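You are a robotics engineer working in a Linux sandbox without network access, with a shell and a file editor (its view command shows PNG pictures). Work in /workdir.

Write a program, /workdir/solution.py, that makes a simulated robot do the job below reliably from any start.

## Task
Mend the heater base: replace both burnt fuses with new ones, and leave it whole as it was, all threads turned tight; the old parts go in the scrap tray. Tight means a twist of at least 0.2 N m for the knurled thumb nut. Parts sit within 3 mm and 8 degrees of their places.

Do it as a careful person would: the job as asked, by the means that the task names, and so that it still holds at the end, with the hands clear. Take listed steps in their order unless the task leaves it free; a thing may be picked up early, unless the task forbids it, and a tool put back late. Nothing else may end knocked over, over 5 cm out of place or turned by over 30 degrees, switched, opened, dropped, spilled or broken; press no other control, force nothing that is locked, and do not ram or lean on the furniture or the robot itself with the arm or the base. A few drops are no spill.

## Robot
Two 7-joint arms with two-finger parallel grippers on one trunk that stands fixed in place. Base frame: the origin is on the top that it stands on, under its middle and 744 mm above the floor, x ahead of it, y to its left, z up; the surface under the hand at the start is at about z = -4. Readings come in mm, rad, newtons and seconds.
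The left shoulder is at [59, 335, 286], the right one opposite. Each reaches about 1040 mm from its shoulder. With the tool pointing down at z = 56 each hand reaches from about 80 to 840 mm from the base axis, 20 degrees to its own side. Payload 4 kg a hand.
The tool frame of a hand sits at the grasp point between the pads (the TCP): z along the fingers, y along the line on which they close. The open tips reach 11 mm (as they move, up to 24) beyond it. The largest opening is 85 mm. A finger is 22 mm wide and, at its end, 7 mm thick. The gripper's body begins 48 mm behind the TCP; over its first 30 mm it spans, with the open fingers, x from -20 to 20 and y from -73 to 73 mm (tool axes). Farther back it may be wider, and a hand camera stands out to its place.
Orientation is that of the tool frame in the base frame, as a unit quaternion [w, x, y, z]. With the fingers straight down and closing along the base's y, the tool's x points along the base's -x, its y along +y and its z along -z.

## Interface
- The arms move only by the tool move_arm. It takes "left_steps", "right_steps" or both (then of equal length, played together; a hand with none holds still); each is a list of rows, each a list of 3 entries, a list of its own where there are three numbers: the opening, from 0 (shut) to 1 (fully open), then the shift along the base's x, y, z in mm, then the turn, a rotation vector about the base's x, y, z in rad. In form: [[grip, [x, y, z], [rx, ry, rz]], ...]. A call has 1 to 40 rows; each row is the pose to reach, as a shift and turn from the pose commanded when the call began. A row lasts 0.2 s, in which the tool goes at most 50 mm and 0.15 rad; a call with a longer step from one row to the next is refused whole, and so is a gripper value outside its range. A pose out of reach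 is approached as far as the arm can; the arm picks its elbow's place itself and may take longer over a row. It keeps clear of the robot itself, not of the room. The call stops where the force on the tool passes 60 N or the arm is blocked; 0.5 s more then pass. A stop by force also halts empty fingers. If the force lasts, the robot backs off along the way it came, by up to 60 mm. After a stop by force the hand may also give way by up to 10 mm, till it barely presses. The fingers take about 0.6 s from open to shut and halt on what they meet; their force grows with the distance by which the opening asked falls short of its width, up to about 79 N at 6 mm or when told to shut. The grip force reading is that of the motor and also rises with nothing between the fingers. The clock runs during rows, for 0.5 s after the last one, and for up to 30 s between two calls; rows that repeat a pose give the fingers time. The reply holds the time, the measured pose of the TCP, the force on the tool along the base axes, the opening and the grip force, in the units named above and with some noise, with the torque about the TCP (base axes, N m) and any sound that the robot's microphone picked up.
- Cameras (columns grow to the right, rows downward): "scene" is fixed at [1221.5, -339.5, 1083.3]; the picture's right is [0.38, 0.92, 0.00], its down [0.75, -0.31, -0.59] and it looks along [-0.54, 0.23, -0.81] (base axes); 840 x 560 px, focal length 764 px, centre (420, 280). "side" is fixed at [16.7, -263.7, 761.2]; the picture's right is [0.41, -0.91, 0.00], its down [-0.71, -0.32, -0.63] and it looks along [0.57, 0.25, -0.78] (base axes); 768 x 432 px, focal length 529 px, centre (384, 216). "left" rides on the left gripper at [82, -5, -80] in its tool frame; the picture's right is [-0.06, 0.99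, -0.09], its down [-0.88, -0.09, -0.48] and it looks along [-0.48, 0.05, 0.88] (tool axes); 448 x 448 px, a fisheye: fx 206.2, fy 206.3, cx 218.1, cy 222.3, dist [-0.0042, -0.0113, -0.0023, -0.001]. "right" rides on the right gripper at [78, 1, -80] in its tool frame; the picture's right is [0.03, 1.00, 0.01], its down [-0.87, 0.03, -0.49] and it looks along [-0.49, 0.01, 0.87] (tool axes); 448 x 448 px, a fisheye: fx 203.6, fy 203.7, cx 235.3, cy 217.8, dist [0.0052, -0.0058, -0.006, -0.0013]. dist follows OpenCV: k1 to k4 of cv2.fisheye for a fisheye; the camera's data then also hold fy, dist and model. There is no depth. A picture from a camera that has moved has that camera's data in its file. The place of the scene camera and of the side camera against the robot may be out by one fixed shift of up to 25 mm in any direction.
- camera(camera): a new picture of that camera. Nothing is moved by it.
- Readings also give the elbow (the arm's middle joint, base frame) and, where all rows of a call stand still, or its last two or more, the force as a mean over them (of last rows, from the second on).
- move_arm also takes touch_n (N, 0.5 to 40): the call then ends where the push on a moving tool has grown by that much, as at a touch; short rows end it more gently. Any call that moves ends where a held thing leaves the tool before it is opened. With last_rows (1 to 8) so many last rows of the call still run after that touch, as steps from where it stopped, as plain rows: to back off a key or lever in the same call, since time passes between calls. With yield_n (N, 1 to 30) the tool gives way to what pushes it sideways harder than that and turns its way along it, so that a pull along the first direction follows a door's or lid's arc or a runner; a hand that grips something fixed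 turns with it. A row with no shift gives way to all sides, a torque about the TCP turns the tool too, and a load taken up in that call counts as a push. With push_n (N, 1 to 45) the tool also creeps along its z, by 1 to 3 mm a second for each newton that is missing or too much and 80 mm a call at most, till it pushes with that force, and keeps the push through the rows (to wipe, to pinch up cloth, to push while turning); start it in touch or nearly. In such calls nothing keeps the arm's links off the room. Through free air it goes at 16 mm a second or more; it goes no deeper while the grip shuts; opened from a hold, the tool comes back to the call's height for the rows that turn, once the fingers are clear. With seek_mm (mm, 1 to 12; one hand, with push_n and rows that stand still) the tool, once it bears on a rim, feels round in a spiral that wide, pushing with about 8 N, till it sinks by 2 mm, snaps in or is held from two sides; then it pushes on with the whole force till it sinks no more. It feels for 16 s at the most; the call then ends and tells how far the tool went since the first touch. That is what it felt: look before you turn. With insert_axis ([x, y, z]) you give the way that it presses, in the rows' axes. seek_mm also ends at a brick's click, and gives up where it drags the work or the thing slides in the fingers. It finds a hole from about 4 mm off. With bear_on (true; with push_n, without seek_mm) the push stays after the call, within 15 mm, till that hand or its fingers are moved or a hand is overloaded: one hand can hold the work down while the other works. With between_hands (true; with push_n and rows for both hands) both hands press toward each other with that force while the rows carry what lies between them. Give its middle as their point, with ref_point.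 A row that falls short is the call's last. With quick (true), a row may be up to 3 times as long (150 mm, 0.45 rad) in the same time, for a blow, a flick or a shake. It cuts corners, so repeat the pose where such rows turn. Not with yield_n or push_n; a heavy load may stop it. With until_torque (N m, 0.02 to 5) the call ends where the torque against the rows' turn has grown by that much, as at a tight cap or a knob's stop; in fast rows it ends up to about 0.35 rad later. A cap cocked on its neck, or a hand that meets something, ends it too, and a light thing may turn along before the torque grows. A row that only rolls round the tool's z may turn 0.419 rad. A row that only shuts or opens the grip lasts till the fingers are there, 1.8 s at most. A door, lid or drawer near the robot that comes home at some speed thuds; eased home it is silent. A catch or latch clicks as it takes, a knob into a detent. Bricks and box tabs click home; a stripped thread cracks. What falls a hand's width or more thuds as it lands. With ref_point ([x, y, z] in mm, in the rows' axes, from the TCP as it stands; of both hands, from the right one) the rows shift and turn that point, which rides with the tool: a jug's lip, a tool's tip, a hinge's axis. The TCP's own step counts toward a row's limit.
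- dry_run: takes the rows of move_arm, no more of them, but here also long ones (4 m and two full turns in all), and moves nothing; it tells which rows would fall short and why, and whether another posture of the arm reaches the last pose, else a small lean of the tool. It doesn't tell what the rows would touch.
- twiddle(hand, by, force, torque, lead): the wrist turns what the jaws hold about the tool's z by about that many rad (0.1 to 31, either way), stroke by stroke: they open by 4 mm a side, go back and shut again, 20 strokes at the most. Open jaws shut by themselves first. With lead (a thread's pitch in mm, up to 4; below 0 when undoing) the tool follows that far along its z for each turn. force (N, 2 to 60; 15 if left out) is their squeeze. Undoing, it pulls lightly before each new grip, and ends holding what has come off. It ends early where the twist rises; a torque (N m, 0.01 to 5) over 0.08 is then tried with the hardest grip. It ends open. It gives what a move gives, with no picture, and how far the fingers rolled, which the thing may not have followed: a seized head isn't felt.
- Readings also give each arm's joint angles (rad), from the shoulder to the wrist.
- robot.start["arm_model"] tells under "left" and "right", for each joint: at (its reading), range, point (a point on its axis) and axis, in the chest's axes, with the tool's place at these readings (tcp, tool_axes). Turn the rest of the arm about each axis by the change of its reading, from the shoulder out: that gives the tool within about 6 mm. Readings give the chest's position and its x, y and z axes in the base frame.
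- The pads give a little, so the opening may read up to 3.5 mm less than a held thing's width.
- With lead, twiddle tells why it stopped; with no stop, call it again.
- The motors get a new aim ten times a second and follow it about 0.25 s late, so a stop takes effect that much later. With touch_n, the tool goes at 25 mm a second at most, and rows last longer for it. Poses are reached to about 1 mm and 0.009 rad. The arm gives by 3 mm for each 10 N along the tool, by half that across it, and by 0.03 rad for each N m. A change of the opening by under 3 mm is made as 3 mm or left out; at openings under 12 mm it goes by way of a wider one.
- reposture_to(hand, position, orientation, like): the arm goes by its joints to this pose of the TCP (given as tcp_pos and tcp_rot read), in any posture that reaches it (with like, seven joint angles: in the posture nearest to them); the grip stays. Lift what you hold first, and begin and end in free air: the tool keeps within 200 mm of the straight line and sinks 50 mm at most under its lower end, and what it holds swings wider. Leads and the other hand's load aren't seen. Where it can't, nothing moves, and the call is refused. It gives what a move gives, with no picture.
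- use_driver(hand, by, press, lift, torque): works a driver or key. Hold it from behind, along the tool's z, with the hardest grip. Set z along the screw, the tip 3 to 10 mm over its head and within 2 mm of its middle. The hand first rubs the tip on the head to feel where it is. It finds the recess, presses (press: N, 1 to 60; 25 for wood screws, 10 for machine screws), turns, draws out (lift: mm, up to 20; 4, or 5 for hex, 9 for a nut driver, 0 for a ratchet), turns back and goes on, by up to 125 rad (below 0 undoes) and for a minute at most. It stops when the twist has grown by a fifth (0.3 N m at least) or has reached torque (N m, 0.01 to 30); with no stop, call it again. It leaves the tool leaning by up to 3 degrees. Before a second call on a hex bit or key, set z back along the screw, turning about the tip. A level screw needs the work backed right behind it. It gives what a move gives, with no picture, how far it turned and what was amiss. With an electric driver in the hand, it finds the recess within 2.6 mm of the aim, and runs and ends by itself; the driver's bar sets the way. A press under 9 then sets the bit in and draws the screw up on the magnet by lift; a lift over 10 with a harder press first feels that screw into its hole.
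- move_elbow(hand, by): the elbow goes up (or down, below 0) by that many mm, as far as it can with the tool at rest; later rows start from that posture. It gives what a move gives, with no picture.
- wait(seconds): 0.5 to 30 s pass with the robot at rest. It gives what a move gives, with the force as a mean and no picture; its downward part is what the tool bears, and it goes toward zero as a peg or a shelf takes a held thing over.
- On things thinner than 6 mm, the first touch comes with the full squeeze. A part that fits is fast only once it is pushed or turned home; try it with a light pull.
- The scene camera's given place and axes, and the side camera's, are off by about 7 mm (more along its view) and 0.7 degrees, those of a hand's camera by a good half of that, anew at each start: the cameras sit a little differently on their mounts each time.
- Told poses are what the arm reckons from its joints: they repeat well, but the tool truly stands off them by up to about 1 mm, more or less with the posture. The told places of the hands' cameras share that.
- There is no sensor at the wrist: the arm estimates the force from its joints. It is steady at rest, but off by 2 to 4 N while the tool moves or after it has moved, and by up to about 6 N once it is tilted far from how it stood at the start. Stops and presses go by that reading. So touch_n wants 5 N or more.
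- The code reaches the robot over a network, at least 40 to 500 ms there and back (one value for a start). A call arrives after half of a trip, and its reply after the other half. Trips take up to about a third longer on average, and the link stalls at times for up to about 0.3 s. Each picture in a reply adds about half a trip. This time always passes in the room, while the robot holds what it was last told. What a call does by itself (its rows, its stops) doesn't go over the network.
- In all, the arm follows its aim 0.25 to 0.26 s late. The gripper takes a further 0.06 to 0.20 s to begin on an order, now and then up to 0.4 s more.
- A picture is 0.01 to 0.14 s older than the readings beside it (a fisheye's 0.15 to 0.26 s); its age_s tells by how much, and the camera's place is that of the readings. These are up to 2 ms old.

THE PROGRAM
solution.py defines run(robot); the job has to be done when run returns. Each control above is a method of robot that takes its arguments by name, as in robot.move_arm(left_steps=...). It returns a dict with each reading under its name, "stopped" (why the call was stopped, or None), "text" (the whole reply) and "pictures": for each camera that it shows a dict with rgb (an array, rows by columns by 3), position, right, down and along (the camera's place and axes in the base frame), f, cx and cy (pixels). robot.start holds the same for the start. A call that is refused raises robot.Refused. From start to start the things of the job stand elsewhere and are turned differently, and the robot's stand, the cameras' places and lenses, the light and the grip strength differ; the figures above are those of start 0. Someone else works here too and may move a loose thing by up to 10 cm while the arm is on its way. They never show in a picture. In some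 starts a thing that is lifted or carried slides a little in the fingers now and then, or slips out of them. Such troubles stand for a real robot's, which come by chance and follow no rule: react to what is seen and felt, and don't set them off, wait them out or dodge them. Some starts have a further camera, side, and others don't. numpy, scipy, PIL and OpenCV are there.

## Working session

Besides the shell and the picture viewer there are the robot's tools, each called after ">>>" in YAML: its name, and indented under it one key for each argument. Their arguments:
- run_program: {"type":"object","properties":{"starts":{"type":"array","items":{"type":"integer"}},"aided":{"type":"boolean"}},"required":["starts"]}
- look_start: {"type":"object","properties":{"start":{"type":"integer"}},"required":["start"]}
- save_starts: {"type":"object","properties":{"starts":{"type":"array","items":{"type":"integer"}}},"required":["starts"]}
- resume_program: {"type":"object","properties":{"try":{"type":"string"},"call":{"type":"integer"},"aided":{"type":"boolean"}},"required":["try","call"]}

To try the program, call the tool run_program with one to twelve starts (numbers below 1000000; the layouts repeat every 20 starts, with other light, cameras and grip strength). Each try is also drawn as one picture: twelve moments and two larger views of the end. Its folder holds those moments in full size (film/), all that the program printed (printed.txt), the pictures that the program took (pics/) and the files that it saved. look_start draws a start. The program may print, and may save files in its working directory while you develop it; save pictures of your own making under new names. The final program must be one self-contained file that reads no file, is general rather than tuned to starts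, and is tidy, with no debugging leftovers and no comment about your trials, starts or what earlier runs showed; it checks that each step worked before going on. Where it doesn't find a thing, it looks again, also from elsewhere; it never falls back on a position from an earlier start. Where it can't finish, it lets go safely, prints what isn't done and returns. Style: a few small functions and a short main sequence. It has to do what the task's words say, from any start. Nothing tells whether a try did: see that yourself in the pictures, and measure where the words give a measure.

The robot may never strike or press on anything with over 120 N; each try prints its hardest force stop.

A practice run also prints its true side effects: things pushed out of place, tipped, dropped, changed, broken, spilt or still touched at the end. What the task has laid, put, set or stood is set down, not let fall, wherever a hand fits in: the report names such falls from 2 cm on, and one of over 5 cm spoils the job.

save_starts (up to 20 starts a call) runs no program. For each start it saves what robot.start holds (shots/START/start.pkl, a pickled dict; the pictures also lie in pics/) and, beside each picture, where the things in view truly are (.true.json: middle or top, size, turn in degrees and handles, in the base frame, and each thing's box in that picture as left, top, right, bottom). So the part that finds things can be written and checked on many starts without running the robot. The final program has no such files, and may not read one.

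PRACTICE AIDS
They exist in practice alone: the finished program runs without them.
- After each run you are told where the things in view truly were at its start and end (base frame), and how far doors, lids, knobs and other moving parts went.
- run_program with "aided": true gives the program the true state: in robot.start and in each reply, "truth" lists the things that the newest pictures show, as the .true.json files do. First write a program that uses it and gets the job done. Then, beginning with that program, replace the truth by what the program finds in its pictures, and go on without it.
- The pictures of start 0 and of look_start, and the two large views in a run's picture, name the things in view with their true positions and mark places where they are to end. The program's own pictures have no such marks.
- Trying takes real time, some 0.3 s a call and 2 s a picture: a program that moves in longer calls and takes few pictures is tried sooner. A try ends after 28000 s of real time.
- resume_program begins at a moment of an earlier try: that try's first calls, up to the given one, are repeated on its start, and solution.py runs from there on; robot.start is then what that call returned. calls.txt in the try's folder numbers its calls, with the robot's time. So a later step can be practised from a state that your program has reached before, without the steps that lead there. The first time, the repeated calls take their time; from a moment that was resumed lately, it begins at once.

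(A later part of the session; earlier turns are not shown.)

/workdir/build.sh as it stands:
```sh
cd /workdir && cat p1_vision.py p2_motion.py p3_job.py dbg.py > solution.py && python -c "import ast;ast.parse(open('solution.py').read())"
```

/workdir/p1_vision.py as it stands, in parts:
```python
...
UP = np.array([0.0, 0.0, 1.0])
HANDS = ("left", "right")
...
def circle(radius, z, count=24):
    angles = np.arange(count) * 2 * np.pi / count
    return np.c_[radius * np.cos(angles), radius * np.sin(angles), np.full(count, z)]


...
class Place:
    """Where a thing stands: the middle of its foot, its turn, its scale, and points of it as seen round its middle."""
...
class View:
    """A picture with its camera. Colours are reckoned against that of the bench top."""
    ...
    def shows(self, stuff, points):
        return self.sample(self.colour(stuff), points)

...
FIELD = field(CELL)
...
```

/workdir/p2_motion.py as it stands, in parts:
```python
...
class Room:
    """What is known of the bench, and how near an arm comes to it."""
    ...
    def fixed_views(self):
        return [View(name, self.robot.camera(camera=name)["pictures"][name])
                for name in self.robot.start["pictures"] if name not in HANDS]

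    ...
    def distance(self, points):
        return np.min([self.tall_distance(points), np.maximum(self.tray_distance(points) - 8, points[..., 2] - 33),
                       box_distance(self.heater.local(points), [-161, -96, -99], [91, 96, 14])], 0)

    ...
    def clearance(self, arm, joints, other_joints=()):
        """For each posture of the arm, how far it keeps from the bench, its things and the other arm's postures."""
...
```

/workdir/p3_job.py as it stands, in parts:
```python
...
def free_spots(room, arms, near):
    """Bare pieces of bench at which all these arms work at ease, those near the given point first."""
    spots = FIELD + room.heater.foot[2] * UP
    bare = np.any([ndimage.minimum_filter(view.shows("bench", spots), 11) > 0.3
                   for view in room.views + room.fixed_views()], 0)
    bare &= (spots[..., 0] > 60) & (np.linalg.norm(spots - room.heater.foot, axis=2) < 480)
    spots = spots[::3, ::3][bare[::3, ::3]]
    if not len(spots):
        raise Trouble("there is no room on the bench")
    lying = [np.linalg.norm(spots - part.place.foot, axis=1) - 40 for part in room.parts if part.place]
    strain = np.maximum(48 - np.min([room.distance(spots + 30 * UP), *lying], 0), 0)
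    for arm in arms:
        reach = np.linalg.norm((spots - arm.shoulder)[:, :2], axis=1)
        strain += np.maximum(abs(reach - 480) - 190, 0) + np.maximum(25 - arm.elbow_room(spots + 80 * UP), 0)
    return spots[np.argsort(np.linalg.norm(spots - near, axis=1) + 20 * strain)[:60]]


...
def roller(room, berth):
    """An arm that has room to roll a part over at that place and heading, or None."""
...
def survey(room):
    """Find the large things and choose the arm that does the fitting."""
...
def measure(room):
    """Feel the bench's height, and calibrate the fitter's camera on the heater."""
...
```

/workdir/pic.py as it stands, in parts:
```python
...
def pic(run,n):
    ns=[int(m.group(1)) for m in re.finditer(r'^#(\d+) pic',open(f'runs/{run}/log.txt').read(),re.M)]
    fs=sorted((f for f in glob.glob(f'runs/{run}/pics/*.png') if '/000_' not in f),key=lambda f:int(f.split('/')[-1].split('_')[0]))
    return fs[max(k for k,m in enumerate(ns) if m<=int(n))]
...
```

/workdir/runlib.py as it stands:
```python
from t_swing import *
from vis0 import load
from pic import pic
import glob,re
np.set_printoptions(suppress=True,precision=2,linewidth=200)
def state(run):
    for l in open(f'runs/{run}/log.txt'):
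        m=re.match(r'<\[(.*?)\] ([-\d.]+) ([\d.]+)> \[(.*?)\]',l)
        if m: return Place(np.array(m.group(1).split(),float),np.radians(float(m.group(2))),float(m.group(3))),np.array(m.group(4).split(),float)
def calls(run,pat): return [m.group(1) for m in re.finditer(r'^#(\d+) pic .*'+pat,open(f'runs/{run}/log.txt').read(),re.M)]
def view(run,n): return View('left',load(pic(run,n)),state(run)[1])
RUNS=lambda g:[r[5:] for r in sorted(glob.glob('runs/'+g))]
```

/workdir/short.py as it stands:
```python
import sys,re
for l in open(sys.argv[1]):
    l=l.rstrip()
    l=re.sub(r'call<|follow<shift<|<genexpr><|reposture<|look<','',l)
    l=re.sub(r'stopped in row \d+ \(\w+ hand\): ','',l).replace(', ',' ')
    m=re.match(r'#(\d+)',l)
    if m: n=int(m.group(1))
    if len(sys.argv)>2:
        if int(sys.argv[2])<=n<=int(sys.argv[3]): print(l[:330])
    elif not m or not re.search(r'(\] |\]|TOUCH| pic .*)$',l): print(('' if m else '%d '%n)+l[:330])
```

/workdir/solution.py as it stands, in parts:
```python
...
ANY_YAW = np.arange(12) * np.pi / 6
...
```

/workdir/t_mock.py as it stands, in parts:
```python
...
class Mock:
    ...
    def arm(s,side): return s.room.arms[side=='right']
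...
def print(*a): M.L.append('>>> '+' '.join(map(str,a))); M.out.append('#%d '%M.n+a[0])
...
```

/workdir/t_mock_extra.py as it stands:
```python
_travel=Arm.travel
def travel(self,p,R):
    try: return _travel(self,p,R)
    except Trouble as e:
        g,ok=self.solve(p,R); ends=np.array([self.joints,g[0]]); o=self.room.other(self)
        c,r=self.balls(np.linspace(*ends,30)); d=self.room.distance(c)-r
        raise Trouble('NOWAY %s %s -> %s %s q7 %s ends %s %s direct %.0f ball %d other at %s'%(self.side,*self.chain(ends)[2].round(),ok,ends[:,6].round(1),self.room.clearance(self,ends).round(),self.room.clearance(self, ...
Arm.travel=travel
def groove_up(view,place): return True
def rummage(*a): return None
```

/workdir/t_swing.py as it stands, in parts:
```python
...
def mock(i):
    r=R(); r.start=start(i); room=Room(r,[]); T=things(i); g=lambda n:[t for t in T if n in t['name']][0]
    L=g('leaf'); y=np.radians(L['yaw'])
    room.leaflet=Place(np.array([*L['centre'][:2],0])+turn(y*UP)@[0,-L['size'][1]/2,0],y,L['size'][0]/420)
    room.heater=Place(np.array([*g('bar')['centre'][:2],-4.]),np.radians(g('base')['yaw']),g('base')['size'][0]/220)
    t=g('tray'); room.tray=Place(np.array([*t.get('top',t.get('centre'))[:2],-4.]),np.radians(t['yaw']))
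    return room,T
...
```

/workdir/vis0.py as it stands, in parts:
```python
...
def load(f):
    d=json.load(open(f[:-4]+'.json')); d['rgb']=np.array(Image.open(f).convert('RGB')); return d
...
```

```bash
cd /workdir; cat t_mock.py | tail -45
```

```text
        if until_torque and until_torque<1: stop='asked'
        q,ok=s.arm(k).solve(p,R,s.q[k]); s.q[k]=np.clip(q[0],[-9,-2.2,-9,0,-9,-2.08,-3],[9,2.2,9,2.55,9,2.08,3])
        if np.linalg.norm((p-s.room.heater.foot)[:2])>40 and not stop: s.check(k,q)
        if s.held[k] and g>s.held[k][3]: s.L.append('   put %s %s'%(s.held[k][0][0],s.held[k][0][1].foot.round())); s.held[k]=None
        elif not s.held[k] and g<s.open[k]:
            tip=p+23.8*R[:,2]; t=min(s.things,key=lambda t:np.linalg.norm(t[1].foot+8*UP-tip))
            if np.linalg.norm(t[1].foot+8*UP-tip)<14:
                w=t[1].scale*{'t':26.4,'c':24.8}.get(t[0][0],18 if abs(np.sin(heading(R)-t[1].yaw))>.7 else 24)
                if g<w: s.held[k]=(t,(t[1].foot-p)@R,t[1].yaw-heading(R),w)
        s.open[k]=g; return s.reply(stop)
    def camera(s,camera):
        pic=dict(s.start['pictures'][camera])
        if camera in HANDS:
            R0=Rotation.from_quat(np.roll(s.start[camera+'_tcp_rot'],-1)).as_matrix(); p,R=s.pose(camera); M=R@R0.T
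            pic['position']=p+M@(np.array(pic['position'])-s.start[camera+'_tcp_pos'])
            for a in ('right','down','along'): pic[a]=M@pic[a]
            pic['rgb']=np.zeros((16,16,3))
        return dict(pictures={camera:pic})
def jig(p,k): return Place(p.foot*[1,1,0]+k*np.r_[M.rng.normal(0,1,2),0],p.yaw+k*M.rng.normal(0,.004),p.scale)
def search(views,pattern,facing=None):
    r=M.room; return (jig(r.heater,1) if pattern is HEATER else jig(r.tray,2) if pattern is TRAY else jig(r.leaflet,8)),.8
def refine(views,pattern,place): return (place if pattern is HEATER else jig(M.room.leaflet,6)),1
def calibrate(views,heater): return replace(M.room.heater),np.zeros(6)
def align(view,solids,place,reaches):
    if solids is HEATER_BODY: return replace(M.room.heater),.6-.02*abs(place.foot[2]+4)
    t=min(M.things,key=lambda t:np.linalg.norm(t[1].foot-place.foot))[1]
    return Place(np.r_[t.foot[:2],place.foot[2]],place.yaw+wrapped(t.yaw-place.yaw,np.pi),t.scale,place.cloud),.8*(t.distance(place)<15)
def sightings(room,view,part):
    return [replace(t[1],cloud=grid(np.linspace(-.5,.5,8)*part.size[0],np.linspace(-.5,.5,20)*part.size[1],0)@turn(t[1].yaw*UP).T) for t in M.things if t[0]==part.name and t[1].foot[2]<5 and view.project(t[1].foot).min()>0 and t[1].distance(M.room.tray)>50]
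def truth(*a): return ''
def print(*a): M.L.append('>>> '+' '.join(map(str,a))); M.out.append('#%d '%M.n+a[0])
if os.path.exists('t_mock_extra.py'): exec(open('t_mock_extra.py').read())
def one(arg):
    global M
    i,seed=(list(map(int,arg.split(':')))+[0])[:2]; M=Mock(i,seed); M.out=[]
    try: run(M)
    except Exception as e:
        import traceback; M.L.append(traceback.format_exc()); M.out.append('CRASH '+repr(e))
    open('tmp/mock_%s.txt'%arg,'w').write('\n'.join(M.L))
    side=[l.split()[1] for l in M.L if l[0]=='#'][-1]
    return '%-6s %s calls %d carry %4.0f worst %3.0f@%d %s'%(arg,side,M.n,M.length,M.worst,M.worst_at,' | '.join(M.out[:1]+M.out[1:][-1:]))
if __name__=='__main__':
    import multiprocessing as mp, builtins
    with mp.Pool(os.cpu_count()) as P:
        for o in P.imap(one,sys.argv[1:]): builtins.print(o,flush=True)
```

```bash
cd /workdir && sh build.sh && timeout 500 python3 t_mock.py $(for i in $(seq 0 19); do echo -n "$i:3 "; done) 2>&1 | cut -c1-160 | tail -24
```

```text
0:3    r calls 221 carry 2019 worst   1@82 
1:3    l calls 228 carry 2233 worst   2@89 
2:3    l calls 247 carry 2761 worst   1@89 
3:3    r calls 233 carry 1899 worst   2@114 
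4:3    r calls 210 carry 1691 worst   2@98 
5:3    r calls 260 carry 2782 worst   2@89 
6:3    r calls 238 carry 2457 worst   2@86 
7:3    l calls 248 carry 2451 worst   2@122 
8:3    l calls 255 carry 2308 worst   1@91 
9:3    l calls 234 carry 2238 worst  -3@157 
10:3   r calls 250 carry 2355 worst   1@86 
11:3   r calls 226 carry 2084 worst  -1@88 
12:3   r calls 232 carry 2216 worst   2@174 
13:3   l calls 224 carry 2196 worst -25@107 
14:3   r calls 252 carry 2575 worst   2@83 
15:3   r calls 285 carry 4006 worst   2@171 
16:3   l calls 257 carry 2143 worst   2@103 
17:3   r calls 222 carry 1983 worst   1@87 
18:3   l calls 244 carry 2144 worst   2@119 
19:3   r calls 290 carry 4440 worst   2@193 
```

```bash
cd /workdir && grep -n -E "^#(9[5-9]|10[0-9]|11[0-2]) |put|>>>" tmp/mock_13:3.txt | head -30 | cut -c1-170; sed -n 1,32p t_mock.py | cut -c1-220
cat > t_berth.py <<'E'
import sys; sys.argv=['x']
exec(open('t_mock.py').read().replace("if __name__=='__main__':","if 0:"))
import builtins
def one(i):
    global M
    M=Mock(i,0); M.out=[]; room=Room(M,[]); survey(room); measure(room)
    sp=free_spots(room,[room.fitter],room.heater.foot); n=[k for k,s in enumerate(sp) if any(roller(room,Place(s,y)) for y in ANY_YAW)]
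    return '%d %s berths %d first %s dist %s'%(i,room.fitter.side,len(n),n[:1],[round(np.linalg.norm(sp[k]-room.heater.foot)) for k in n[:1]])
import multiprocessing as mp
with mp.Pool(os.cpu_count()) as P:
    for o in P.imap(one,range(20)): builtins.print(o,flush=True)
E
timeout 550 python3 t_berth.py 2>&1 | tail -22
```

```text
20:   put thumb nut [266.  39.  47.]
21:   put thumb nut [266.  39.  48.]
22:   put thumb nut [266.  39.  49.]
25:   put thumb nut [424. 204.  -4.]
30:   put clamp bar [352. 276.  -4.]
39:   put burnt fuse [ 81. -87.  -4.]
42:#98 l to [224. -68. 131.] pitch -0.00 q7 -0.1
43:#99 l to [ 137. -140.  150.] pitch 0.00 q7 -0.2
44:#100 l to [ 121. -138.   86.] pitch -0.20 q7 -0.3
45:#101 l to [ 120. -134.   86.] pitch -0.20 q7 -0.3
46:   put burnt fuse [ 117. -129.   -4.]
47:#107 r to [ 316. -284.  350.] pitch -0.00 q7 1.9
48:#108 l to [ 137. -140.  150.] pitch 0.00 q7 -0.1
49:#109 l to [271. -85. 138.] pitch 0.00 q7 -0.1
50:#110 l to [378.   5. 127.] pitch 0.00 q7 -0.0
51:#111 l to [451. 122. 116.] pitch 0.00 q7 0.0
56:   put new fuse [252.  57.  27.]
65:   put new fuse [280.  21.  27.]
72:   put clamp bar [266.  39.  35.]
79:   put thumb nut [266.  39.  52.]
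80:   put thumb nut [266.  39.  52.]
81:   put thumb nut [266.  39.  52.]
"""kinematic mock: python t_mock.py layout[:seed] ...   (seed>0 jiggles things)"""
import sys,os
os.environ['OMP_NUM_THREADS']=os.environ['OPENBLAS_NUM_THREADS']='1'
src=open('t_map.py').read(); exec(src[:src.index("if __name__=='__main__':\n  tiles")])
cv2.setNumThreads(1)
class Mock:
    class Refused(Exception): pass
    def __init__(s,i,seed):
        s.room,T=mock(i); s.start=start(i+20*(seed%2)); s.rng=np.random.default_rng(seed*100+i); s.seed=seed; s.n=0; s.L=[]
        s.q={a.side:np.array(s.start[a.side+'_joint angles']) for a in s.room.arms}; s.open={'left':85,'right':85}; s.held={'left':None,'right':None}
        H=s.room.heater
        s.things=[['thumb nut',H.at([0,0,53])],['clamp bar',H.at([0,0,41])],['burnt fuse',H.at([0,24,32])],['burnt fuse',H.at([0,-24,32])]]+[['new fuse',Place(np.r_[t['centre'][:2],-4.],np.radians(t['yaw']),H.scale)] for
        if seed>1:
            t=s.things[4+seed%2]
            for _ in range(50):
                a=s.rng.uniform(0,6.3); p=t[1].foot+s.rng.uniform(40,100)*np.array([np.cos(a),np.sin(a),0])
                if s.room.distance(p[None])[0]>18 and np.linalg.norm(p-s.things[5-seed%2][1].foot)>40: t[1]=Place(p,s.rng.uniform(0,6.3),H.scale); break
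        s.worst=99; s.length=0; s.over=0
    def arm(s,side): return s.room.arms[side=='right']
    def pose(s,side): _,_,p,R=s.arm(side).chain(s.q[side][None]); return p[0],Rotation.from_matrix(R[0]).as_matrix()
    def reply(s,stopped=None):
        s.n+=1; r=dict(stopped=stopped,text='')
        for k in s.q:
            p,R=s.pose(k); r.update({k+'_tcp_pos':p,k+'_tcp_rot':np.roll(Rotation.from_matrix(R).as_quat(),1),k+'_joint angles':s.q[k],k+'_grip_width':s.held[k][3] if s.held[k] else s.open[k],k+'_finger_force':30*bool(s.
            if s.held[k]:
                t,rel,dy,_=s.held[k]; t[1]=Place(p+R@rel,heading(R)+dy,t[1].scale)
        return r
    def check(s,side,path):
        o='left' if side=='right' else 'right'; c=s.room.clearance(s.arm(side),path,[s.q[o]]).min()
        if c<s.worst: s.worst=c; s.worst_at=s.n
    def reposture_to(s,hand,position,orientation,like):
        q,ok=s.arm(hand).solve(np.array(position),Rotation.from_quat(np.roll(orientation,-1)).as_matrix(),np.array(like))
Traceback (most recent call last):
  File "/workdir/t_berth.py", line 2, in <module>
    exec(open('t_mock.py').read().replace("if __name__=='__main__':","if 0:"))
    ~~~~^^^^^^^^^^^^^^^^^^^^^^^^^^^^^^^^^^^^^^^^^^^^^^^^^^^^^^^^^^^^^^^^^^^^^^
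  File "<string>", line 4, in <module>
ValueError: substring not found
```

```bash
cd /workdir && grep -E " r to" tmp/mock_13:3.txt | head; sed -i "s/.replace(\"if __name__=='__main__':\",\"if 0:\"))/.rsplit(\"if __name__=='__main__':\",1)[0])/" t_berth.py && timeout 550 python3 t_berth.py 2>&1 | tail -22
```

```text
#3 r to [ 447. -106.  336.] pitch -0.00 q7 2.3
#4 r to [ 447. -106.  343.] pitch -0.00 q7 2.0
#5 r to [ 447. -106.  350.] pitch -0.00 q7 1.8
#8 r to [ 370. -160.  360.] pitch -0.00 q7 1.8
#9 r to [ 289. -211.  350.] pitch -0.00 q7 1.9
#79 r to [ 412. -144.  350.] pitch -0.00 q7 1.8
#107 r to [ 316. -284.  350.] pitch -0.00 q7 1.9
#113 r to [ 289. -211.  350.] pitch 0.00 q7 1.9
0 right berths 50 first [5] dist [164]
1 left berths 48 first [0] dist [230]
2 left berths 54 first [0] dist [226]
3 right berths 26 first [4] dist [157]
4 right berths 9 first [18] dist [229]
5 right berths 0 first [] dist []
6 right berths 1 first [56] dist [211]
7 left berths 30 first [0] dist [145]
8 left berths 55 first [0] dist [211]
9 left berths 21 first [10] dist [158]
10 right berths 7 first [11] dist [192]
11 right berths 2 first [31] dist [310]
12 right berths 42 first [0] dist [159]
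13 left berths 30 first [0] dist [228]
14 right berths 18 first [14] dist [214]
15 right berths 45 first [7] dist [339]
16 left berths 36 first [0] dist [146]
17 right berths 0 first [] dist []
18 left berths 33 first [18] dist [225]
19 right berths 16 first [6] dist [383]
```

```bash
cd /workdir && sed -n 32,42p t_mock.py | cut -c1-250; cat > t_dbg.py <<'E'
import sys; sys.argv=['x']
exec(open('t_mock.py').read().rsplit("if __name__=='__main__':",1)[0])
import builtins
_c=Mock.check
def check(s,side,path):
    _c(s,side,path); o='left' if side=='right' else 'right'
    c=s.room.clearance(s.arm(side),path,[s.q[o]])
    if c.min()<0: builtins.print(s.n,side,c.round(),s.room.clearance(s.arm(side),path).round(),path[0].round(1),path[-1].round(1))
Mock.check=check
one('13:3')
E
timeout 200 python3 t_dbg.py; sed -i 's/+ 20 \* strain)\[:60\]\]/+ 20 * strain)[:150]]/' p3_job.py; sed -i 's/P.imap(one,range(20))/P.imap(one,[5,6,11,17])/' t_berth.py; timeout 350 python3 t_berth.py
```

```text
        q,ok=s.arm(hand).solve(np.array(position),Rotation.from_quat(np.roll(orientation,-1)).as_matrix(),np.array(like))
        path=np.linspace(s.q[hand],q[0],12)
        if s.n>6: s.check(hand,path)
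        if s.held[hand]: s.length+=np.linalg.norm(np.diff(s.arm(hand).chain(path)[2],axis=0),axis=1).sum()
        s.q[hand]=q[0]; s.L.append('#%d %s to %s pitch %.2f q7 %.1f'%(s.n,hand[0],np.round(position),s.pose(hand)[1][2,0],q[0][6])); return s.reply()
    def move_arm(s,left_steps=None,right_steps=None,touch_n=None,until_torque=None):
        k='left' if left_steps else 'right'; g,d,w=(left_steps or right_steps)[-1]; p,R=s.pose(k); p=p+d; R=turn(w)@R; stop=None; g*=85
        if touch_n:
            low=(p+R@s.held[k][1]) if s.held[k] else p+23.8*R[:,2]; H=s.room.heater
            floor=H.points([0,0,{'t':59,'c':41}.get(s.held[k][0][0][0],32)])[2] if s.held[k] and np.linalg.norm((low-H.foot)[:2])<40 else -4
            if not s.held[k] and g<23 and np.linalg.norm((low-H.foot)[:2])<40: floor=max(t[1].foot[2]+{'t':9,'c':12}.get(t[0][0],18)*H.scale for t in s.things)
107 right [ 42.  31.  22.  13.   5.  -1.  -7. -13. -17. -21. -23. -25.] [ 42.  31.  22.  13.   5.  -1.  -7. -13. -17. -21. -23. -25.] [ 0.5  0.2  0.   1.5 -0.   1.4  1.8] [ 0.2 -0.1  0.   1.8 -0.   1.4  1.9]
113 right [-25. -18. -11.  -4.   3.  10.  18.  25.  32.  40.  48.  55.] [-25. -18. -11.  -4.   3.  10.  18.  25.  32.  40.  48.  55.] [ 0.2 -0.1  0.   1.8 -0.   1.4  1.9] [ 0.5 -0.1  0.   1.8 -0.   1.4  1.9]
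5 right berths 28 first [77] dist [285]
6 right berths 10 first [56] dist [211]
11 right berths 21 first [31] dist [310]
17 right berths 14 first [61] dist [356]
```

```bash
cd /workdir; sh build.sh; python3 -c "import ast;ast.parse(open('solution.py').read())"; grep -c . solution.py; grep -n ":150\]" solution.py
```

```text
1097
901:    return spots[np.argsort(np.linalg.norm(spots - near, axis=1) + 20 * strain)[:150]]
```

>>> run_program:
  starts: [104,113,116,117,119,105,106,111]
  aided: true

```text
start 104: the program ran to its end; ended at 1118 s after 600 calls; force stops 0; side effects: none; picture: runs/024_start104/film.png
truly, at the start (base frame, mm): clamp bar middle [290.0, 80.0, 38.0], turned -139.0 degrees; new fuse middle [526.0, 295.0, 2.0], turned 7.0 degrees; new fuse middle [494.0, 106.0, 2.0], turned -4.0 degrees; knurled thumb nut middle [290.0, 80.0, 51.0], turned 46.0 degrees; burnt fuse middle [275.0, 98.0, 33.0], turned -139.0 degrees; scrap tray top [146.0, -54.0, -2.0], turned -132.0 degrees; leaflet middle [517.0, -80.0, 135.0], turned -141.0 degrees; coffee maker heater base middle [315.0, 102.0, 32.0], turned -139.0 degrees; scrap tray middle [146.0, -54.0, 9.0], turned -132.0 degrees
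truly, at the end (base frame, mm): clamp bar middle [288.0, 81.0, 38.0], turned -140.0 degrees; new fuse middle [304.0, 63.0, 33.0], turned 40.0 degrees; new fuse middle [274.0, 98.0, 32.0], turned 40.0 degrees; knurled thumb nut middle [289.0, 80.0, 51.0], turned -103.0 degrees; burnt fuse middle [168.0, -71.0, 6.0], turned -71.0 degrees; burnt fuse middle [128.0, -40.0, 6.0], turned -150.0 degrees; scrap tray top [146.0, -54.0, -2.0], turned -132.0 degrees; coffee maker heater base middle [315.0, 102.0, 32.0], turned -140.0 degrees; scrap tray middle [146.0, -54.0, 9.0], turned -132.0 degrees; leaflet middle [517.0, -80.0, 135.0], turned -141.0 degrees
#137 thumb nut: it slipped out of the fingers
#209 clamp bar: it slipped out of the fingers
#215 clamp bar: it is back in its seat
#245 burnt fuse: it slipped out of the fingers
#251 burnt fuse: it is back in its seat
#355 new fuse: it slipped out of the fingers

start 113: the program ran to its end; ended at 1526 s after 814 calls; force stops 0; side effects: none; picture: runs/024_start113/film.png
truly, at the start (base frame, mm): clamp bar middle [266.0, 39.0, 42.0], turned -142.0 degrees; new fuse middle [486.0, 102.0, 6.0], turned 34.0 degrees; new fuse middle [570.0, 144.0, 6.0], turned 148.0 degrees; knurled thumb nut middle [266.0, 39.0, 56.0], turned 24.0 degrees; burnt fuse middle [252.0, 57.0, 37.0], turned -142.0 degrees; scrap tray top [100.0, -110.0, 1.0], turned -140.0 degrees; leaflet middle [506.0, -82.0, 122.0], turned -146.0 degrees; coffee maker heater base middle [292.0, 60.0, 36.0], turned -142.0 degrees; scrap tray middle [100.0, -110.0, 13.0], turned -140.0 degrees
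truly, at the end (base frame, mm): clamp bar middle [265.0, 40.0, 42.0], turned -143.0 degrees; new fuse middle [252.0, 58.0, 36.0], turned 37.0 degrees; new fuse middle [279.0, 21.0, 37.0], turned 37.0 degrees; knurled thumb nut middle [266.0, 39.0, 55.0], turned 30.0 degrees; burnt fuse middle [125.0, -137.0, 10.0], turned 151.0 degrees; burnt fuse middle [87.0, -97.0, 10.0], turned -120.0 degrees; scrap tray top [100.0, -110.0, 1.0], turned -140.0 degrees; coffee maker heater base middle [292.0, 59.0, 36.0], turned -143.0 degrees; leaflet middle [506.0, -82.0, 122.0], turned -146.0 degrees; scrap tray middle [100.0, -110.0, 13.0], turned -140.0 degrees
#140 thumb nut: it slipped out of the fingers
#202 clamp bar: it slipped out of the fingers
#367 clamp bar: the fingers missed it
#432 burnt fuse: it slipped out of the fingers
#497 burnt fuse: it slipped out of the fingers
#572 new fuse: it slipped out of the fingers

start 116: the program ran to its end; ended at 1008 s after 426 calls; force stops 0; side effects: none; picture: runs/024_start116/film.png
truly, at the start (base frame, mm): clamp bar middle [432.0, 38.0, 41.0], turned -173.0 degrees; new fuse middle [790.0, 50.0, 4.0], turned -1.0 degrees; new fuse middle [723.0, 23.0, 4.0], turned 153.0 degrees; knurled thumb nut middle [432.0, 38.0, 54.0], turned -173.0 degrees; burnt fuse middle [429.0, 62.0, 35.0], turned -173.0 degrees; burnt fuse middle [435.0, 15.0, 35.0], turned -173.0 degrees; scrap tray top [198.0, -81.0, -1.0], turned 171.0 degrees; leaflet middle [512.0, -220.0, 136.0], turned -171.0 degrees; coffee maker heater base middle [466.0, 43.0, 34.0], turned -173.0 degrees; scrap tray middle [198.0, -81.0, 10.0], turned 171.0 degrees
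truly, at the end (base frame, mm): clamp bar middle [432.0, 40.0, 41.0], turned -172.0 degrees; new fuse middle [790.0, 50.0, 4.0], turned -1.0 degrees; new fuse middle [723.0, 23.0, 4.0], turned 153.0 degrees; knurled thumb nut middle [432.0, 39.0, 59.0], turned 28.0 degrees; burnt fuse middle [429.0, 62.0, 35.0], turned -172.0 degrees; scrap tray top [198.0, -81.0, -1.0], turned 171.0 degrees; coffee maker heater base middle [466.0, 43.0, 34.0], turned -173.0 degrees; leaflet middle [512.0, -220.0, 136.0], turned -171.0 degrees; scrap tray middle [198.0, -81.0, 10.0], turned 171.0 degrees
#137 thumb nut: it slipped out of the fingers
#156 thumb nut: the fingers missed it
#177 thumb nut: the fingers missed it
#198 thumb nut: the fingers missed it
#219 thumb nut: the fingers missed it
#240 thumb nut: the fingers missed it
#261 thumb nut: the fingers missed it
#281 thumb nut: the fingers missed it
#301 thumb nut: the fingers missed it
#322 thumb nut: the fingers missed it
#343 thumb nut: the fingers missed it
#364 thumb nut: the fingers missed it
#384 thumb nut: the fingers missed it
#405 thumb nut: the fingers missed it
#426 thumb nut: the fingers missed it
#426 stopped, as the thumb nut could not be moved; not done: set_aside thumb nut, set_aside clamp bar, scrap burnt fuse, scrap burnt fuse, insert new fuse, insert new fuse, insert clamp bar, screw_on thumb nut

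start 117: the program ran to its end; ended at 1726 s after 815 calls; force stops 0; side effects: none; picture: runs/024_start117/film.png
truly, at the start (base frame, mm): clamp bar middle [263.0, 127.0, 40.0], turned -91.0 degrees; new fuse middle [287.0, 349.0, 3.0], turned -13.0 degrees; new fuse middle [139.0, 173.0, 3.0], turned -82.0 degrees; knurled thumb nut middle [263.0, 127.0, 54.0], turned 154.0 degrees; burnt fuse middle [286.0, 127.0, 34.0], turned -91.0 degrees; scrap tray top [161.0, -109.0, -2.0], turned -87.0 degrees; leaflet middle [475.0, -9.0, 132.0], turned -91.0 degrees; coffee maker heater base middle [263.0, 161.0, 33.0], turned -91.0 degrees; scrap tray middle [161.0, -109.0, 9.0], turned -87.0 degrees
truly, at the end (base frame, mm): clamp bar middle [262.0, 127.0, 39.0], turned -91.0 degrees; new fuse middle [239.0, 128.0, 34.0], turned -91.0 degrees; new fuse middle [286.0, 127.0, 34.0], turned -91.0 degrees; knurled thumb nut middle [262.0, 127.0, 53.0], turned 106.0 degrees; burnt fuse middle [195.0, -108.0, 7.0], turned -90.0 degrees; burnt fuse middle [146.0, -113.0, 7.0], turned -1.0 degrees; scrap tray top [161.0, -109.0, -2.0], turned -87.0 degrees; coffee maker heater base middle [263.0, 161.0, 33.0], turned -91.0 degrees; leaflet middle [475.0, -9.0, 132.0], turned -91.0 degrees; scrap tray middle [161.0, -109.0, 9.0], turned -87.0 degrees
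#138 thumb nut: it slipped out of the fingers
#203 clamp bar: it slipped out of the fingers
#432 burnt fuse: it slipped out of the fingers
#438 burnt fuse: it is back in its seat
#475 burnt fuse: it slipped out of the fingers
#481 burnt fuse: it is back in its seat
#491 burnt fuse: the fingers missed it
#575 new fuse: it slipped out of the fingers
#622 new fuse: it slipped out of the fingers

start 119: the program ran to its end; ended at 1036 s after 415 calls; force stops 0; side effects: cm nut was dropped, not set down; picture: runs/024_start119/film.png
truly, at the start (base frame, mm): clamp bar middle [254.0, 248.0, 44.0], turned -98.0 degrees; new fuse middle [264.0, 438.0, 7.0], turned 16.0 degrees; new fuse middle [223.0, 574.0, 7.0], turned 78.0 degrees; knurled thumb nut middle [254.0, 248.0, 57.0], turned -98.0 degrees; burnt fuse middle [277.0, 245.0, 38.0], turned -98.0 degrees; scrap tray top [194.0, -27.0, 3.0], turned -114.0 degrees; leaflet middle [478.0, 228.0, 123.0], turned -110.0 degrees; scrap tray middle [194.0, -27.0, 14.0], turned -114.0 degrees; coffee maker heater base middle [259.0, 282.0, 38.0], turned -98.0 degrees
truly, at the end (base frame, mm): clamp bar middle [253.0, 248.0, 44.0], turned -98.0 degrees; new fuse middle [264.0, 438.0, 7.0], turned 16.0 degrees; new fuse middle [223.0, 574.0, 7.0], turned 78.0 degrees; knurled thumb nut middle [254.0, 248.0, 64.0], turned 105.0 degrees; burnt fuse middle [277.0, 245.0, 38.0], turned -98.0 degrees; scrap tray top [194.0, -27.0, 3.0], turned -114.0 degrees; coffee maker heater base middle [258.0, 282.0, 38.0], turned -98.0 degrees; leaflet middle [478.0, 228.0, 123.0], turned -110.0 degrees; scrap tray middle [194.0, -27.0, 14.0], turned -114.0 degrees
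#137 thumb nut: it slipped out of the fingers
#156 thumb nut: the fingers missed it
#176 thumb nut: the fingers missed it
#196 thumb nut: the fingers missed it
#216 thumb nut: the fingers missed it
#237 thumb nut: the fingers missed it
#257 thumb nut: the fingers missed it
#277 thumb nut: the fingers missed it
#296 thumb nut: the fingers missed it
#316 thumb nut: the fingers missed it
#336 thumb nut: the fingers missed it
#356 thumb nut: the fingers missed it
#375 thumb nut: the fingers missed it
#396 thumb nut: the fingers missed it
#415 thumb nut: the fingers missed it
#415 stopped, as the thumb nut could not be moved; not done: set_aside thumb nut, set_aside clamp bar, scrap burnt fuse, scrap burnt fuse, insert new fuse, insert new fuse, insert clamp bar, screw_on thumb nut

start 105: the program ran to its end; ended at 7846 s after 2626 calls; force stops 0; side effects: none; picture: runs/024_start105/film.png
truly, at the start (base frame, mm): clamp bar middle [336.0, 182.0, 49.0], turned -136.0 degrees; new fuse middle [355.0, 399.0, 8.0], turned 42.0 degrees; new fuse middle [524.0, 420.0, 8.0], turned -61.0 degrees; knurled thumb nut middle [336.0, 182.0, 63.0], turned -136.0 degrees; burnt fuse middle [318.0, 201.0, 42.0], turned -136.0 degrees; burnt fuse middle [354.0, 164.0, 42.0], turned -136.0 degrees; scrap tray top [139.0, 127.0, 2.0], turned -117.0 degrees; leaflet middle [476.0, 27.0, 122.0], turned -141.0 degrees; coffee maker heater base middle [363.0, 209.0, 42.0], turned -136.0 degrees; scrap tray middle [139.0, 127.0, 13.0], turned -117.0 degrees
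truly, at the end (base frame, mm): clamp bar middle [209.0, 301.0, 5.0], turned -166.0 degrees; new fuse middle [160.0, -12.0, 8.0], turned 90.0 degrees; new fuse middle [524.0, 420.0, 8.0], turned -61.0 degrees; knurled thumb nut middle [232.0, 35.0, 6.0], turned 87.0 degrees; burnt fuse middle [160.0, 122.0, 15.0], turned -30.0 degrees; burnt fuse middle [117.0, 146.0, 12.0], turned 73.0 degrees; scrap tray top [138.0, 127.0, 2.0], turned -117.0 degrees; scrap tray middle [138.0, 127.0, 13.0], turned -117.0 degrees; coffee maker heater base middle [363.0, 209.0, 42.0], turned -136.0 degrees; leaflet middle [476.0, 27.0, 122.0], turned -141.0 degrees
#139 thumb nut: it slipped out of the fingers
#225 burnt fuse: it slipped out of the fingers
#285 burnt fuse: it slipped out of the fingers
#352 new fuse: it slipped out of the fingers
#521 new fuse: it does not come to lie well
#686 new fuse: it does not come to lie well
#851 new fuse: it does not come to lie well
#1015 new fuse: it does not come to lie well
#1178 new fuse: it does not come to lie well
#1339 new fuse: it does not come to lie well
#1502 new fuse: it does not come to lie well
#1663 new fuse: it does not come to lie well
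#1823 new fuse: it does not come to lie well
#1984 new fuse: it does not come to lie well
#2145 new fuse: it does not come to lie well
#2306 new fuse: it does not come to lie well
#2466 new fuse: it does not come to lie well
#2626 new fuse: it does not come to lie well
#2626 stopped, as the new fuse could not be moved; not done: insert new fuse, insert new fuse, insert clamp bar, screw_on thumb nut

start 106: the program ran to its end; ended at 1299 s after 612 calls; force stops 0; side effects: none; picture: runs/024_start106/film.png
truly, at the start (base frame, mm): clamp bar middle [348.0, 89.0, 44.0], turned -144.0 degrees; new fuse middle [638.0, 25.0, 8.0], turned 123.0 degrees; new fuse middle [565.0, 120.0, 8.0], turned 33.0 degrees; knurled thumb nut middle [348.0, 89.0, 59.0], turned 86.0 degrees; scrap tray top [226.0, -47.0, 3.0], turned -110.0 degrees; leaflet middle [461.0, -182.0, 125.0], turned -134.0 degrees; scrap tray middle [226.0, -47.0, 14.0], turned -110.0 degrees; coffee maker heater base middle [375.0, 108.0, 38.0], turned -144.0 degrees
truly, at the end (base frame, mm): clamp bar middle [348.0, 90.0, 44.0], turned 36.0 degrees; new fuse middle [361.0, 71.0, 39.0], turned -144.0 degrees; new fuse middle [334.0, 107.0, 39.0], turned 36.0 degrees; knurled thumb nut middle [348.0, 89.0, 57.0], turned 48.0 degrees; burnt fuse middle [200.0, -35.0, 12.0], turned 120.0 degrees; burnt fuse middle [248.0, -55.0, 12.0], turned -153.0 degrees; scrap tray top [226.0, -47.0, 3.0], turned -110.0 degrees; coffee maker heater base middle [375.0, 109.0, 38.0], turned -144.0 degrees; scrap tray middle [226.0, -47.0, 14.0], turned -110.0 degrees; leaflet middle [461.0, -182.0, 125.0], turned -134.0 degrees
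#137 thumb nut: it slipped out of the fingers
#199 clamp bar: it slipped out of the fingers
#262 burnt fuse: it slipped out of the fingers
#295 burnt fuse: the fingers missed it
#359 burnt fuse: it slipped out of the fingers
#372 burnt fuse: it is not seen where it lay

start 111: the program ran to its end; ended at 7919 s after 2776 calls; force stops 0; side effects: none; picture: runs/024_start111/film.png
truly, at the start (base frame, mm): clamp bar middle [232.0, 56.0, 49.0], turned -122.0 degrees; new fuse middle [393.0, 223.0, 9.0], turned -70.0 degrees; new fuse middle [387.0, 61.0, 9.0], turned -74.0 degrees; knurled thumb nut middle [232.0, 56.0, 65.0], turned -164.0 degrees; scrap tray top [95.0, -122.0, 4.0], turned -157.0 degrees; leaflet middle [495.0, -42.0, 140.0], turned -123.0 degrees; coffee maker heater base middle [251.0, 88.0, 42.0], turned -122.0 degrees; scrap tray middle [95.0, -122.0, 15.0], turned -157.0 degrees
truly, at the end (base frame, mm): 
#139 thumb nut: it slipped out of the fingers
#203 clamp bar: it slipped out of the fingers
#333 burnt fuse: it slipped out of the fingers
#396 burnt fuse: it slipped out of the fingers
#462 new fuse: it slipped out of the fingers
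#636 new fuse: it does not come to lie well
#802 new fuse: it does not come to lie well
#966 new fuse: it does not come to lie well
#1132 new fuse: it does not come to lie well
#1295 new fuse: it does not come to lie well
#1457 new fuse: it does not come to lie well
#1621 new fuse: it does not come to lie well
#1786 new fuse: it does not come to lie well
#1949 new fuse: it does not come to lie well
#2114 new fuse: it does not come to lie well
#2278 new fuse: it does not come to lie well
#2449 new fuse: it does not come to lie well
#2612 new fuse: it does not come to lie well
#2776 new fuse: it does not come to lie well
#2776 stopped, as the new fuse could not be moved; not done: insert new fuse, insert new fuse, insert clamp bar, screw_on thumb nut
```

```bash
cd /workdir; for s in 105 111; do python3 short.py runs/024_start$s/log.txt | awk '$1>=350 && $1<=700' | grep -E "^[0-9]+ (close new|roll|fetch|groove|rummage new)" | head -19 | cut -c1-125; echo; done; python3 short.py runs/024_start116/log.txt | grep -E "feel" | head -3
```

```text
362 close new fuse <[185.95  -6.92  -1.4 ] -97.6 1.064> 0.79 ERR [-2.05  0.08] -1 tilt 90 patch ERR [-1.32  0.45] -6 tilt 90
362 groove 1.0
362 fetch right [186.72  -6.36  24.26] cost 3.2 yaw -57 pitch 0.00 width 19 [224.64  29.29   2.5 ]
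379 close new fuse <[159.06 -60.49  -1.4 ] -71.8 1.064> 0.82 ERR [-2.94 -0.49] 1 tilt 90 patch ERR [-1.83 -0.17] -1 tilt 90
379 groove 1.0
379 fetch right [160.17 -60.16  24.27] cost 3.1 yaw -388 pitch 0.00 width 19 [277.81  48.05   2.51]
395 close new fuse <[159.65 -60.14  -1.4 ] -75.3 1.064> 0.73 ERR [-2.35 -0.14] -1 tilt 90 patch ERR [-1.14  0.34] -3 tilt 90
395 groove 1.0
395 fetch right [160.81 -59.43  24.28] cost 3.1 yaw -391 pitch 0.00 width 18 [276.9   47.97   2.51]
411 close new fuse <[159.29 -59.39  -1.4 ] -77.6 1.064> 0.77 ERR [-2.71  0.61] -1 tilt 90 patch ERR [-1.3   0.82] 1 tilt 90
411 groove 1.0
411 fetch right [160.63 -58.91  24.28] cost 3.1 yaw -390 pitch 0.00 width 18 [276.68  47.51   2.51]
427 close new fuse <[158.73 -59.73  -1.4 ] -75.5 1.064> 0.84 ERR [-2.27 -0.73] 0 tilt 90 patch ERR [-1.4 -0.4] -4 tilt 90
427 groove 1.0
427 fetch right [159.58 -59.28  24.28] cost 3.0 yaw -394 pitch 0.00 width 18 [277.63  47.07   2.52]
443 close new fuse <[159.2  -60.36  -1.4 ] -78.8 1.064> 0.79 ERR [-1.8  -0.36] 1 tilt 90 patch ERR [-0.8  -0.08] -3 tilt 90
443 groove 1.0
443 fetch right [160.21 -60.13  24.28] cost 3.0 yaw -397 pitch 0.00 width 18 [277.76  48.05   2.52]
459 close new fuse <[159.63 -59.1   -1.4 ] -81.5 1.064> 0.79 ERR [-2.37 -0.1 ] 2 tilt 90 patch ERR [-1.36 -0.48] -1 tilt 90

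402 fetch right [238.57  32.19  64.69] cost 25.3 yaw -340 pitch 0.00 width 22 [16.06 18.13 40.49]
451 close new fuse <[389.69 221.08  -0.2 ] -63.4 1.034> 0.56 ERR [-1.31 -1.92] 7 tilt 0 patch ERR [-0.78 -1.18] 18 tilt 0
451 groove 0.0
472 close new fuse <[367.59 238.15  -0.2 ] 11.4 1.034> 0.62 ERR [-0.41  0.15] 4 tilt 180 patch ERR [ 0.19 -0.52] 10 tilt 180
472 groove 1.0
472 fetch right [368.6  237.49  25.45] cost 3.3 yaw -326 pitch 0.00 width 20 [-218.84   20.64    2.56]
489 close new fuse <[207.32 300.27  -0.2 ] -175.2 1.034> 0.75  patch
489 groove 1.0
489 fetch right [207.46 301.14  25.48] cost 3.0 yaw -326 pitch 0.00 width 18 [-189.24 -144.2     2.59]
506 close new fuse <[374.23 225.96  -0.2 ] 154.4 1.034> 0.8 ERR [-1.77 -4.04] 2 tilt 180 patch ERR [-0.94 -2.64] -8 tilt 180
506 groove 1.0
506 fetch right [374.96 227.39  25.47] cost 3.1 yaw -349 pitch 0.00 width 19 [-213.78   31.      2.58]
524 close new fuse <[208.49 299.71  -0.2 ] 161.6 1.034> 0.73  patch
524 groove 1.0
524 fetch right [208.75 301.25  25.48] cost 3.0 yaw -345 pitch 0.00 width 18 [-189.98 -143.2     2.59]
541 close new fuse <[375.19 228.2   -0.2 ] -46.8 1.034> 0.76  patch
541 groove 1.0
541 fetch right [376.56 228.84  25.48] cost 3.0 yaw -378 pitch 0.00 width 18 [-215.78   31.58    2.59]
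557 close new fuse <[375.36 226.67  -0.2 ] 134.2 1.034> 0.76 ERR [-2.64 -2.33] 4 tilt 180 patch ERR [-1.28 -0.72] 5 tilt 180

146 feel clamp bar 19.9
166 feel clamp bar 19.8
187 feel clamp bar 19.9
```

```bash
cd /workdir && cat > t_berth2.py <<'E'
import os,sys
os.environ['OMP_NUM_THREADS']=os.environ['OPENBLAS_NUM_THREADS']='1'
from runlib import *
import t_swing
exec(open('p3_job.py').read(),t_swing.__dict__); from t_swing import *
cv2.setNumThreads(1)
def setup(run,lay,n):
    room,T=mock(lay); room.heater=state(run)[0]; room.fitter=room.arms[1]
    ns=[int(k) for k in calls(run,'') if int(k)<=n]; fs=[pic(run,k) for k in ns[-24:]]
    nm=lambda f:f.split('_')[-1][:-4]
    room.views=[View(nm(f),load(f),state(run)[1]) for f in fs[::-1] if nm(f) in HANDS][:10]
    fixed={nm(f):f for f in fs if nm(f) not in HANDS}; fv=[View(k,load(f)) for k,f in fixed.items()]
    room.fixed_views=lambda:fv
    return room
def job(s):
    return [''.join(sorted({a.side[0] for a in (roller(room,Place(s,y)) for y in ANY_YAW) if a}))][0]
import multiprocessing as mp
tiles=[]
for run,lay,n in (('024_start105',5,395),('024_start111',11,541)):
    room=setup(run,lay,n); top=free_spots(room,[room.fitter],room.heater.foot)
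    sp=FIELD+room.heater.foot[2]*UP
    bare=np.any([ndimage.minimum_filter(v.shows('bench',sp),11)>.3 for v in room.views+room.fixed_views()],0)
    c=sp[::3,::3][bare[::3,::3]]
    with mp.Pool(os.cpu_count()) as P: r=P.map(job,c)
    im=np.full((520,640,3),255,np.uint8); px=lambda p:(int(320-p[1]/2.5),int(400-p[0]/2.5))
    for p in sp[room.distance(sp+10*UP)<0]: cv2.circle(im,px(p),2,(200,200,200),-1)
    for p,k in zip(c,r): cv2.circle(im,px(p),3,{'':(0,0,0),'l':(255,0,0),'r':(0,160,0),'lr':(200,200,0)}[k],-1)
    for p in top: cv2.circle(im,px(p),5,(0,0,255),1)
    tiles.append(im)
cv2.imwrite('tmp/berth.png',np.hstack(tiles))
E
timeout 560 python3 t_berth2.py
```

```text
(no output)
```

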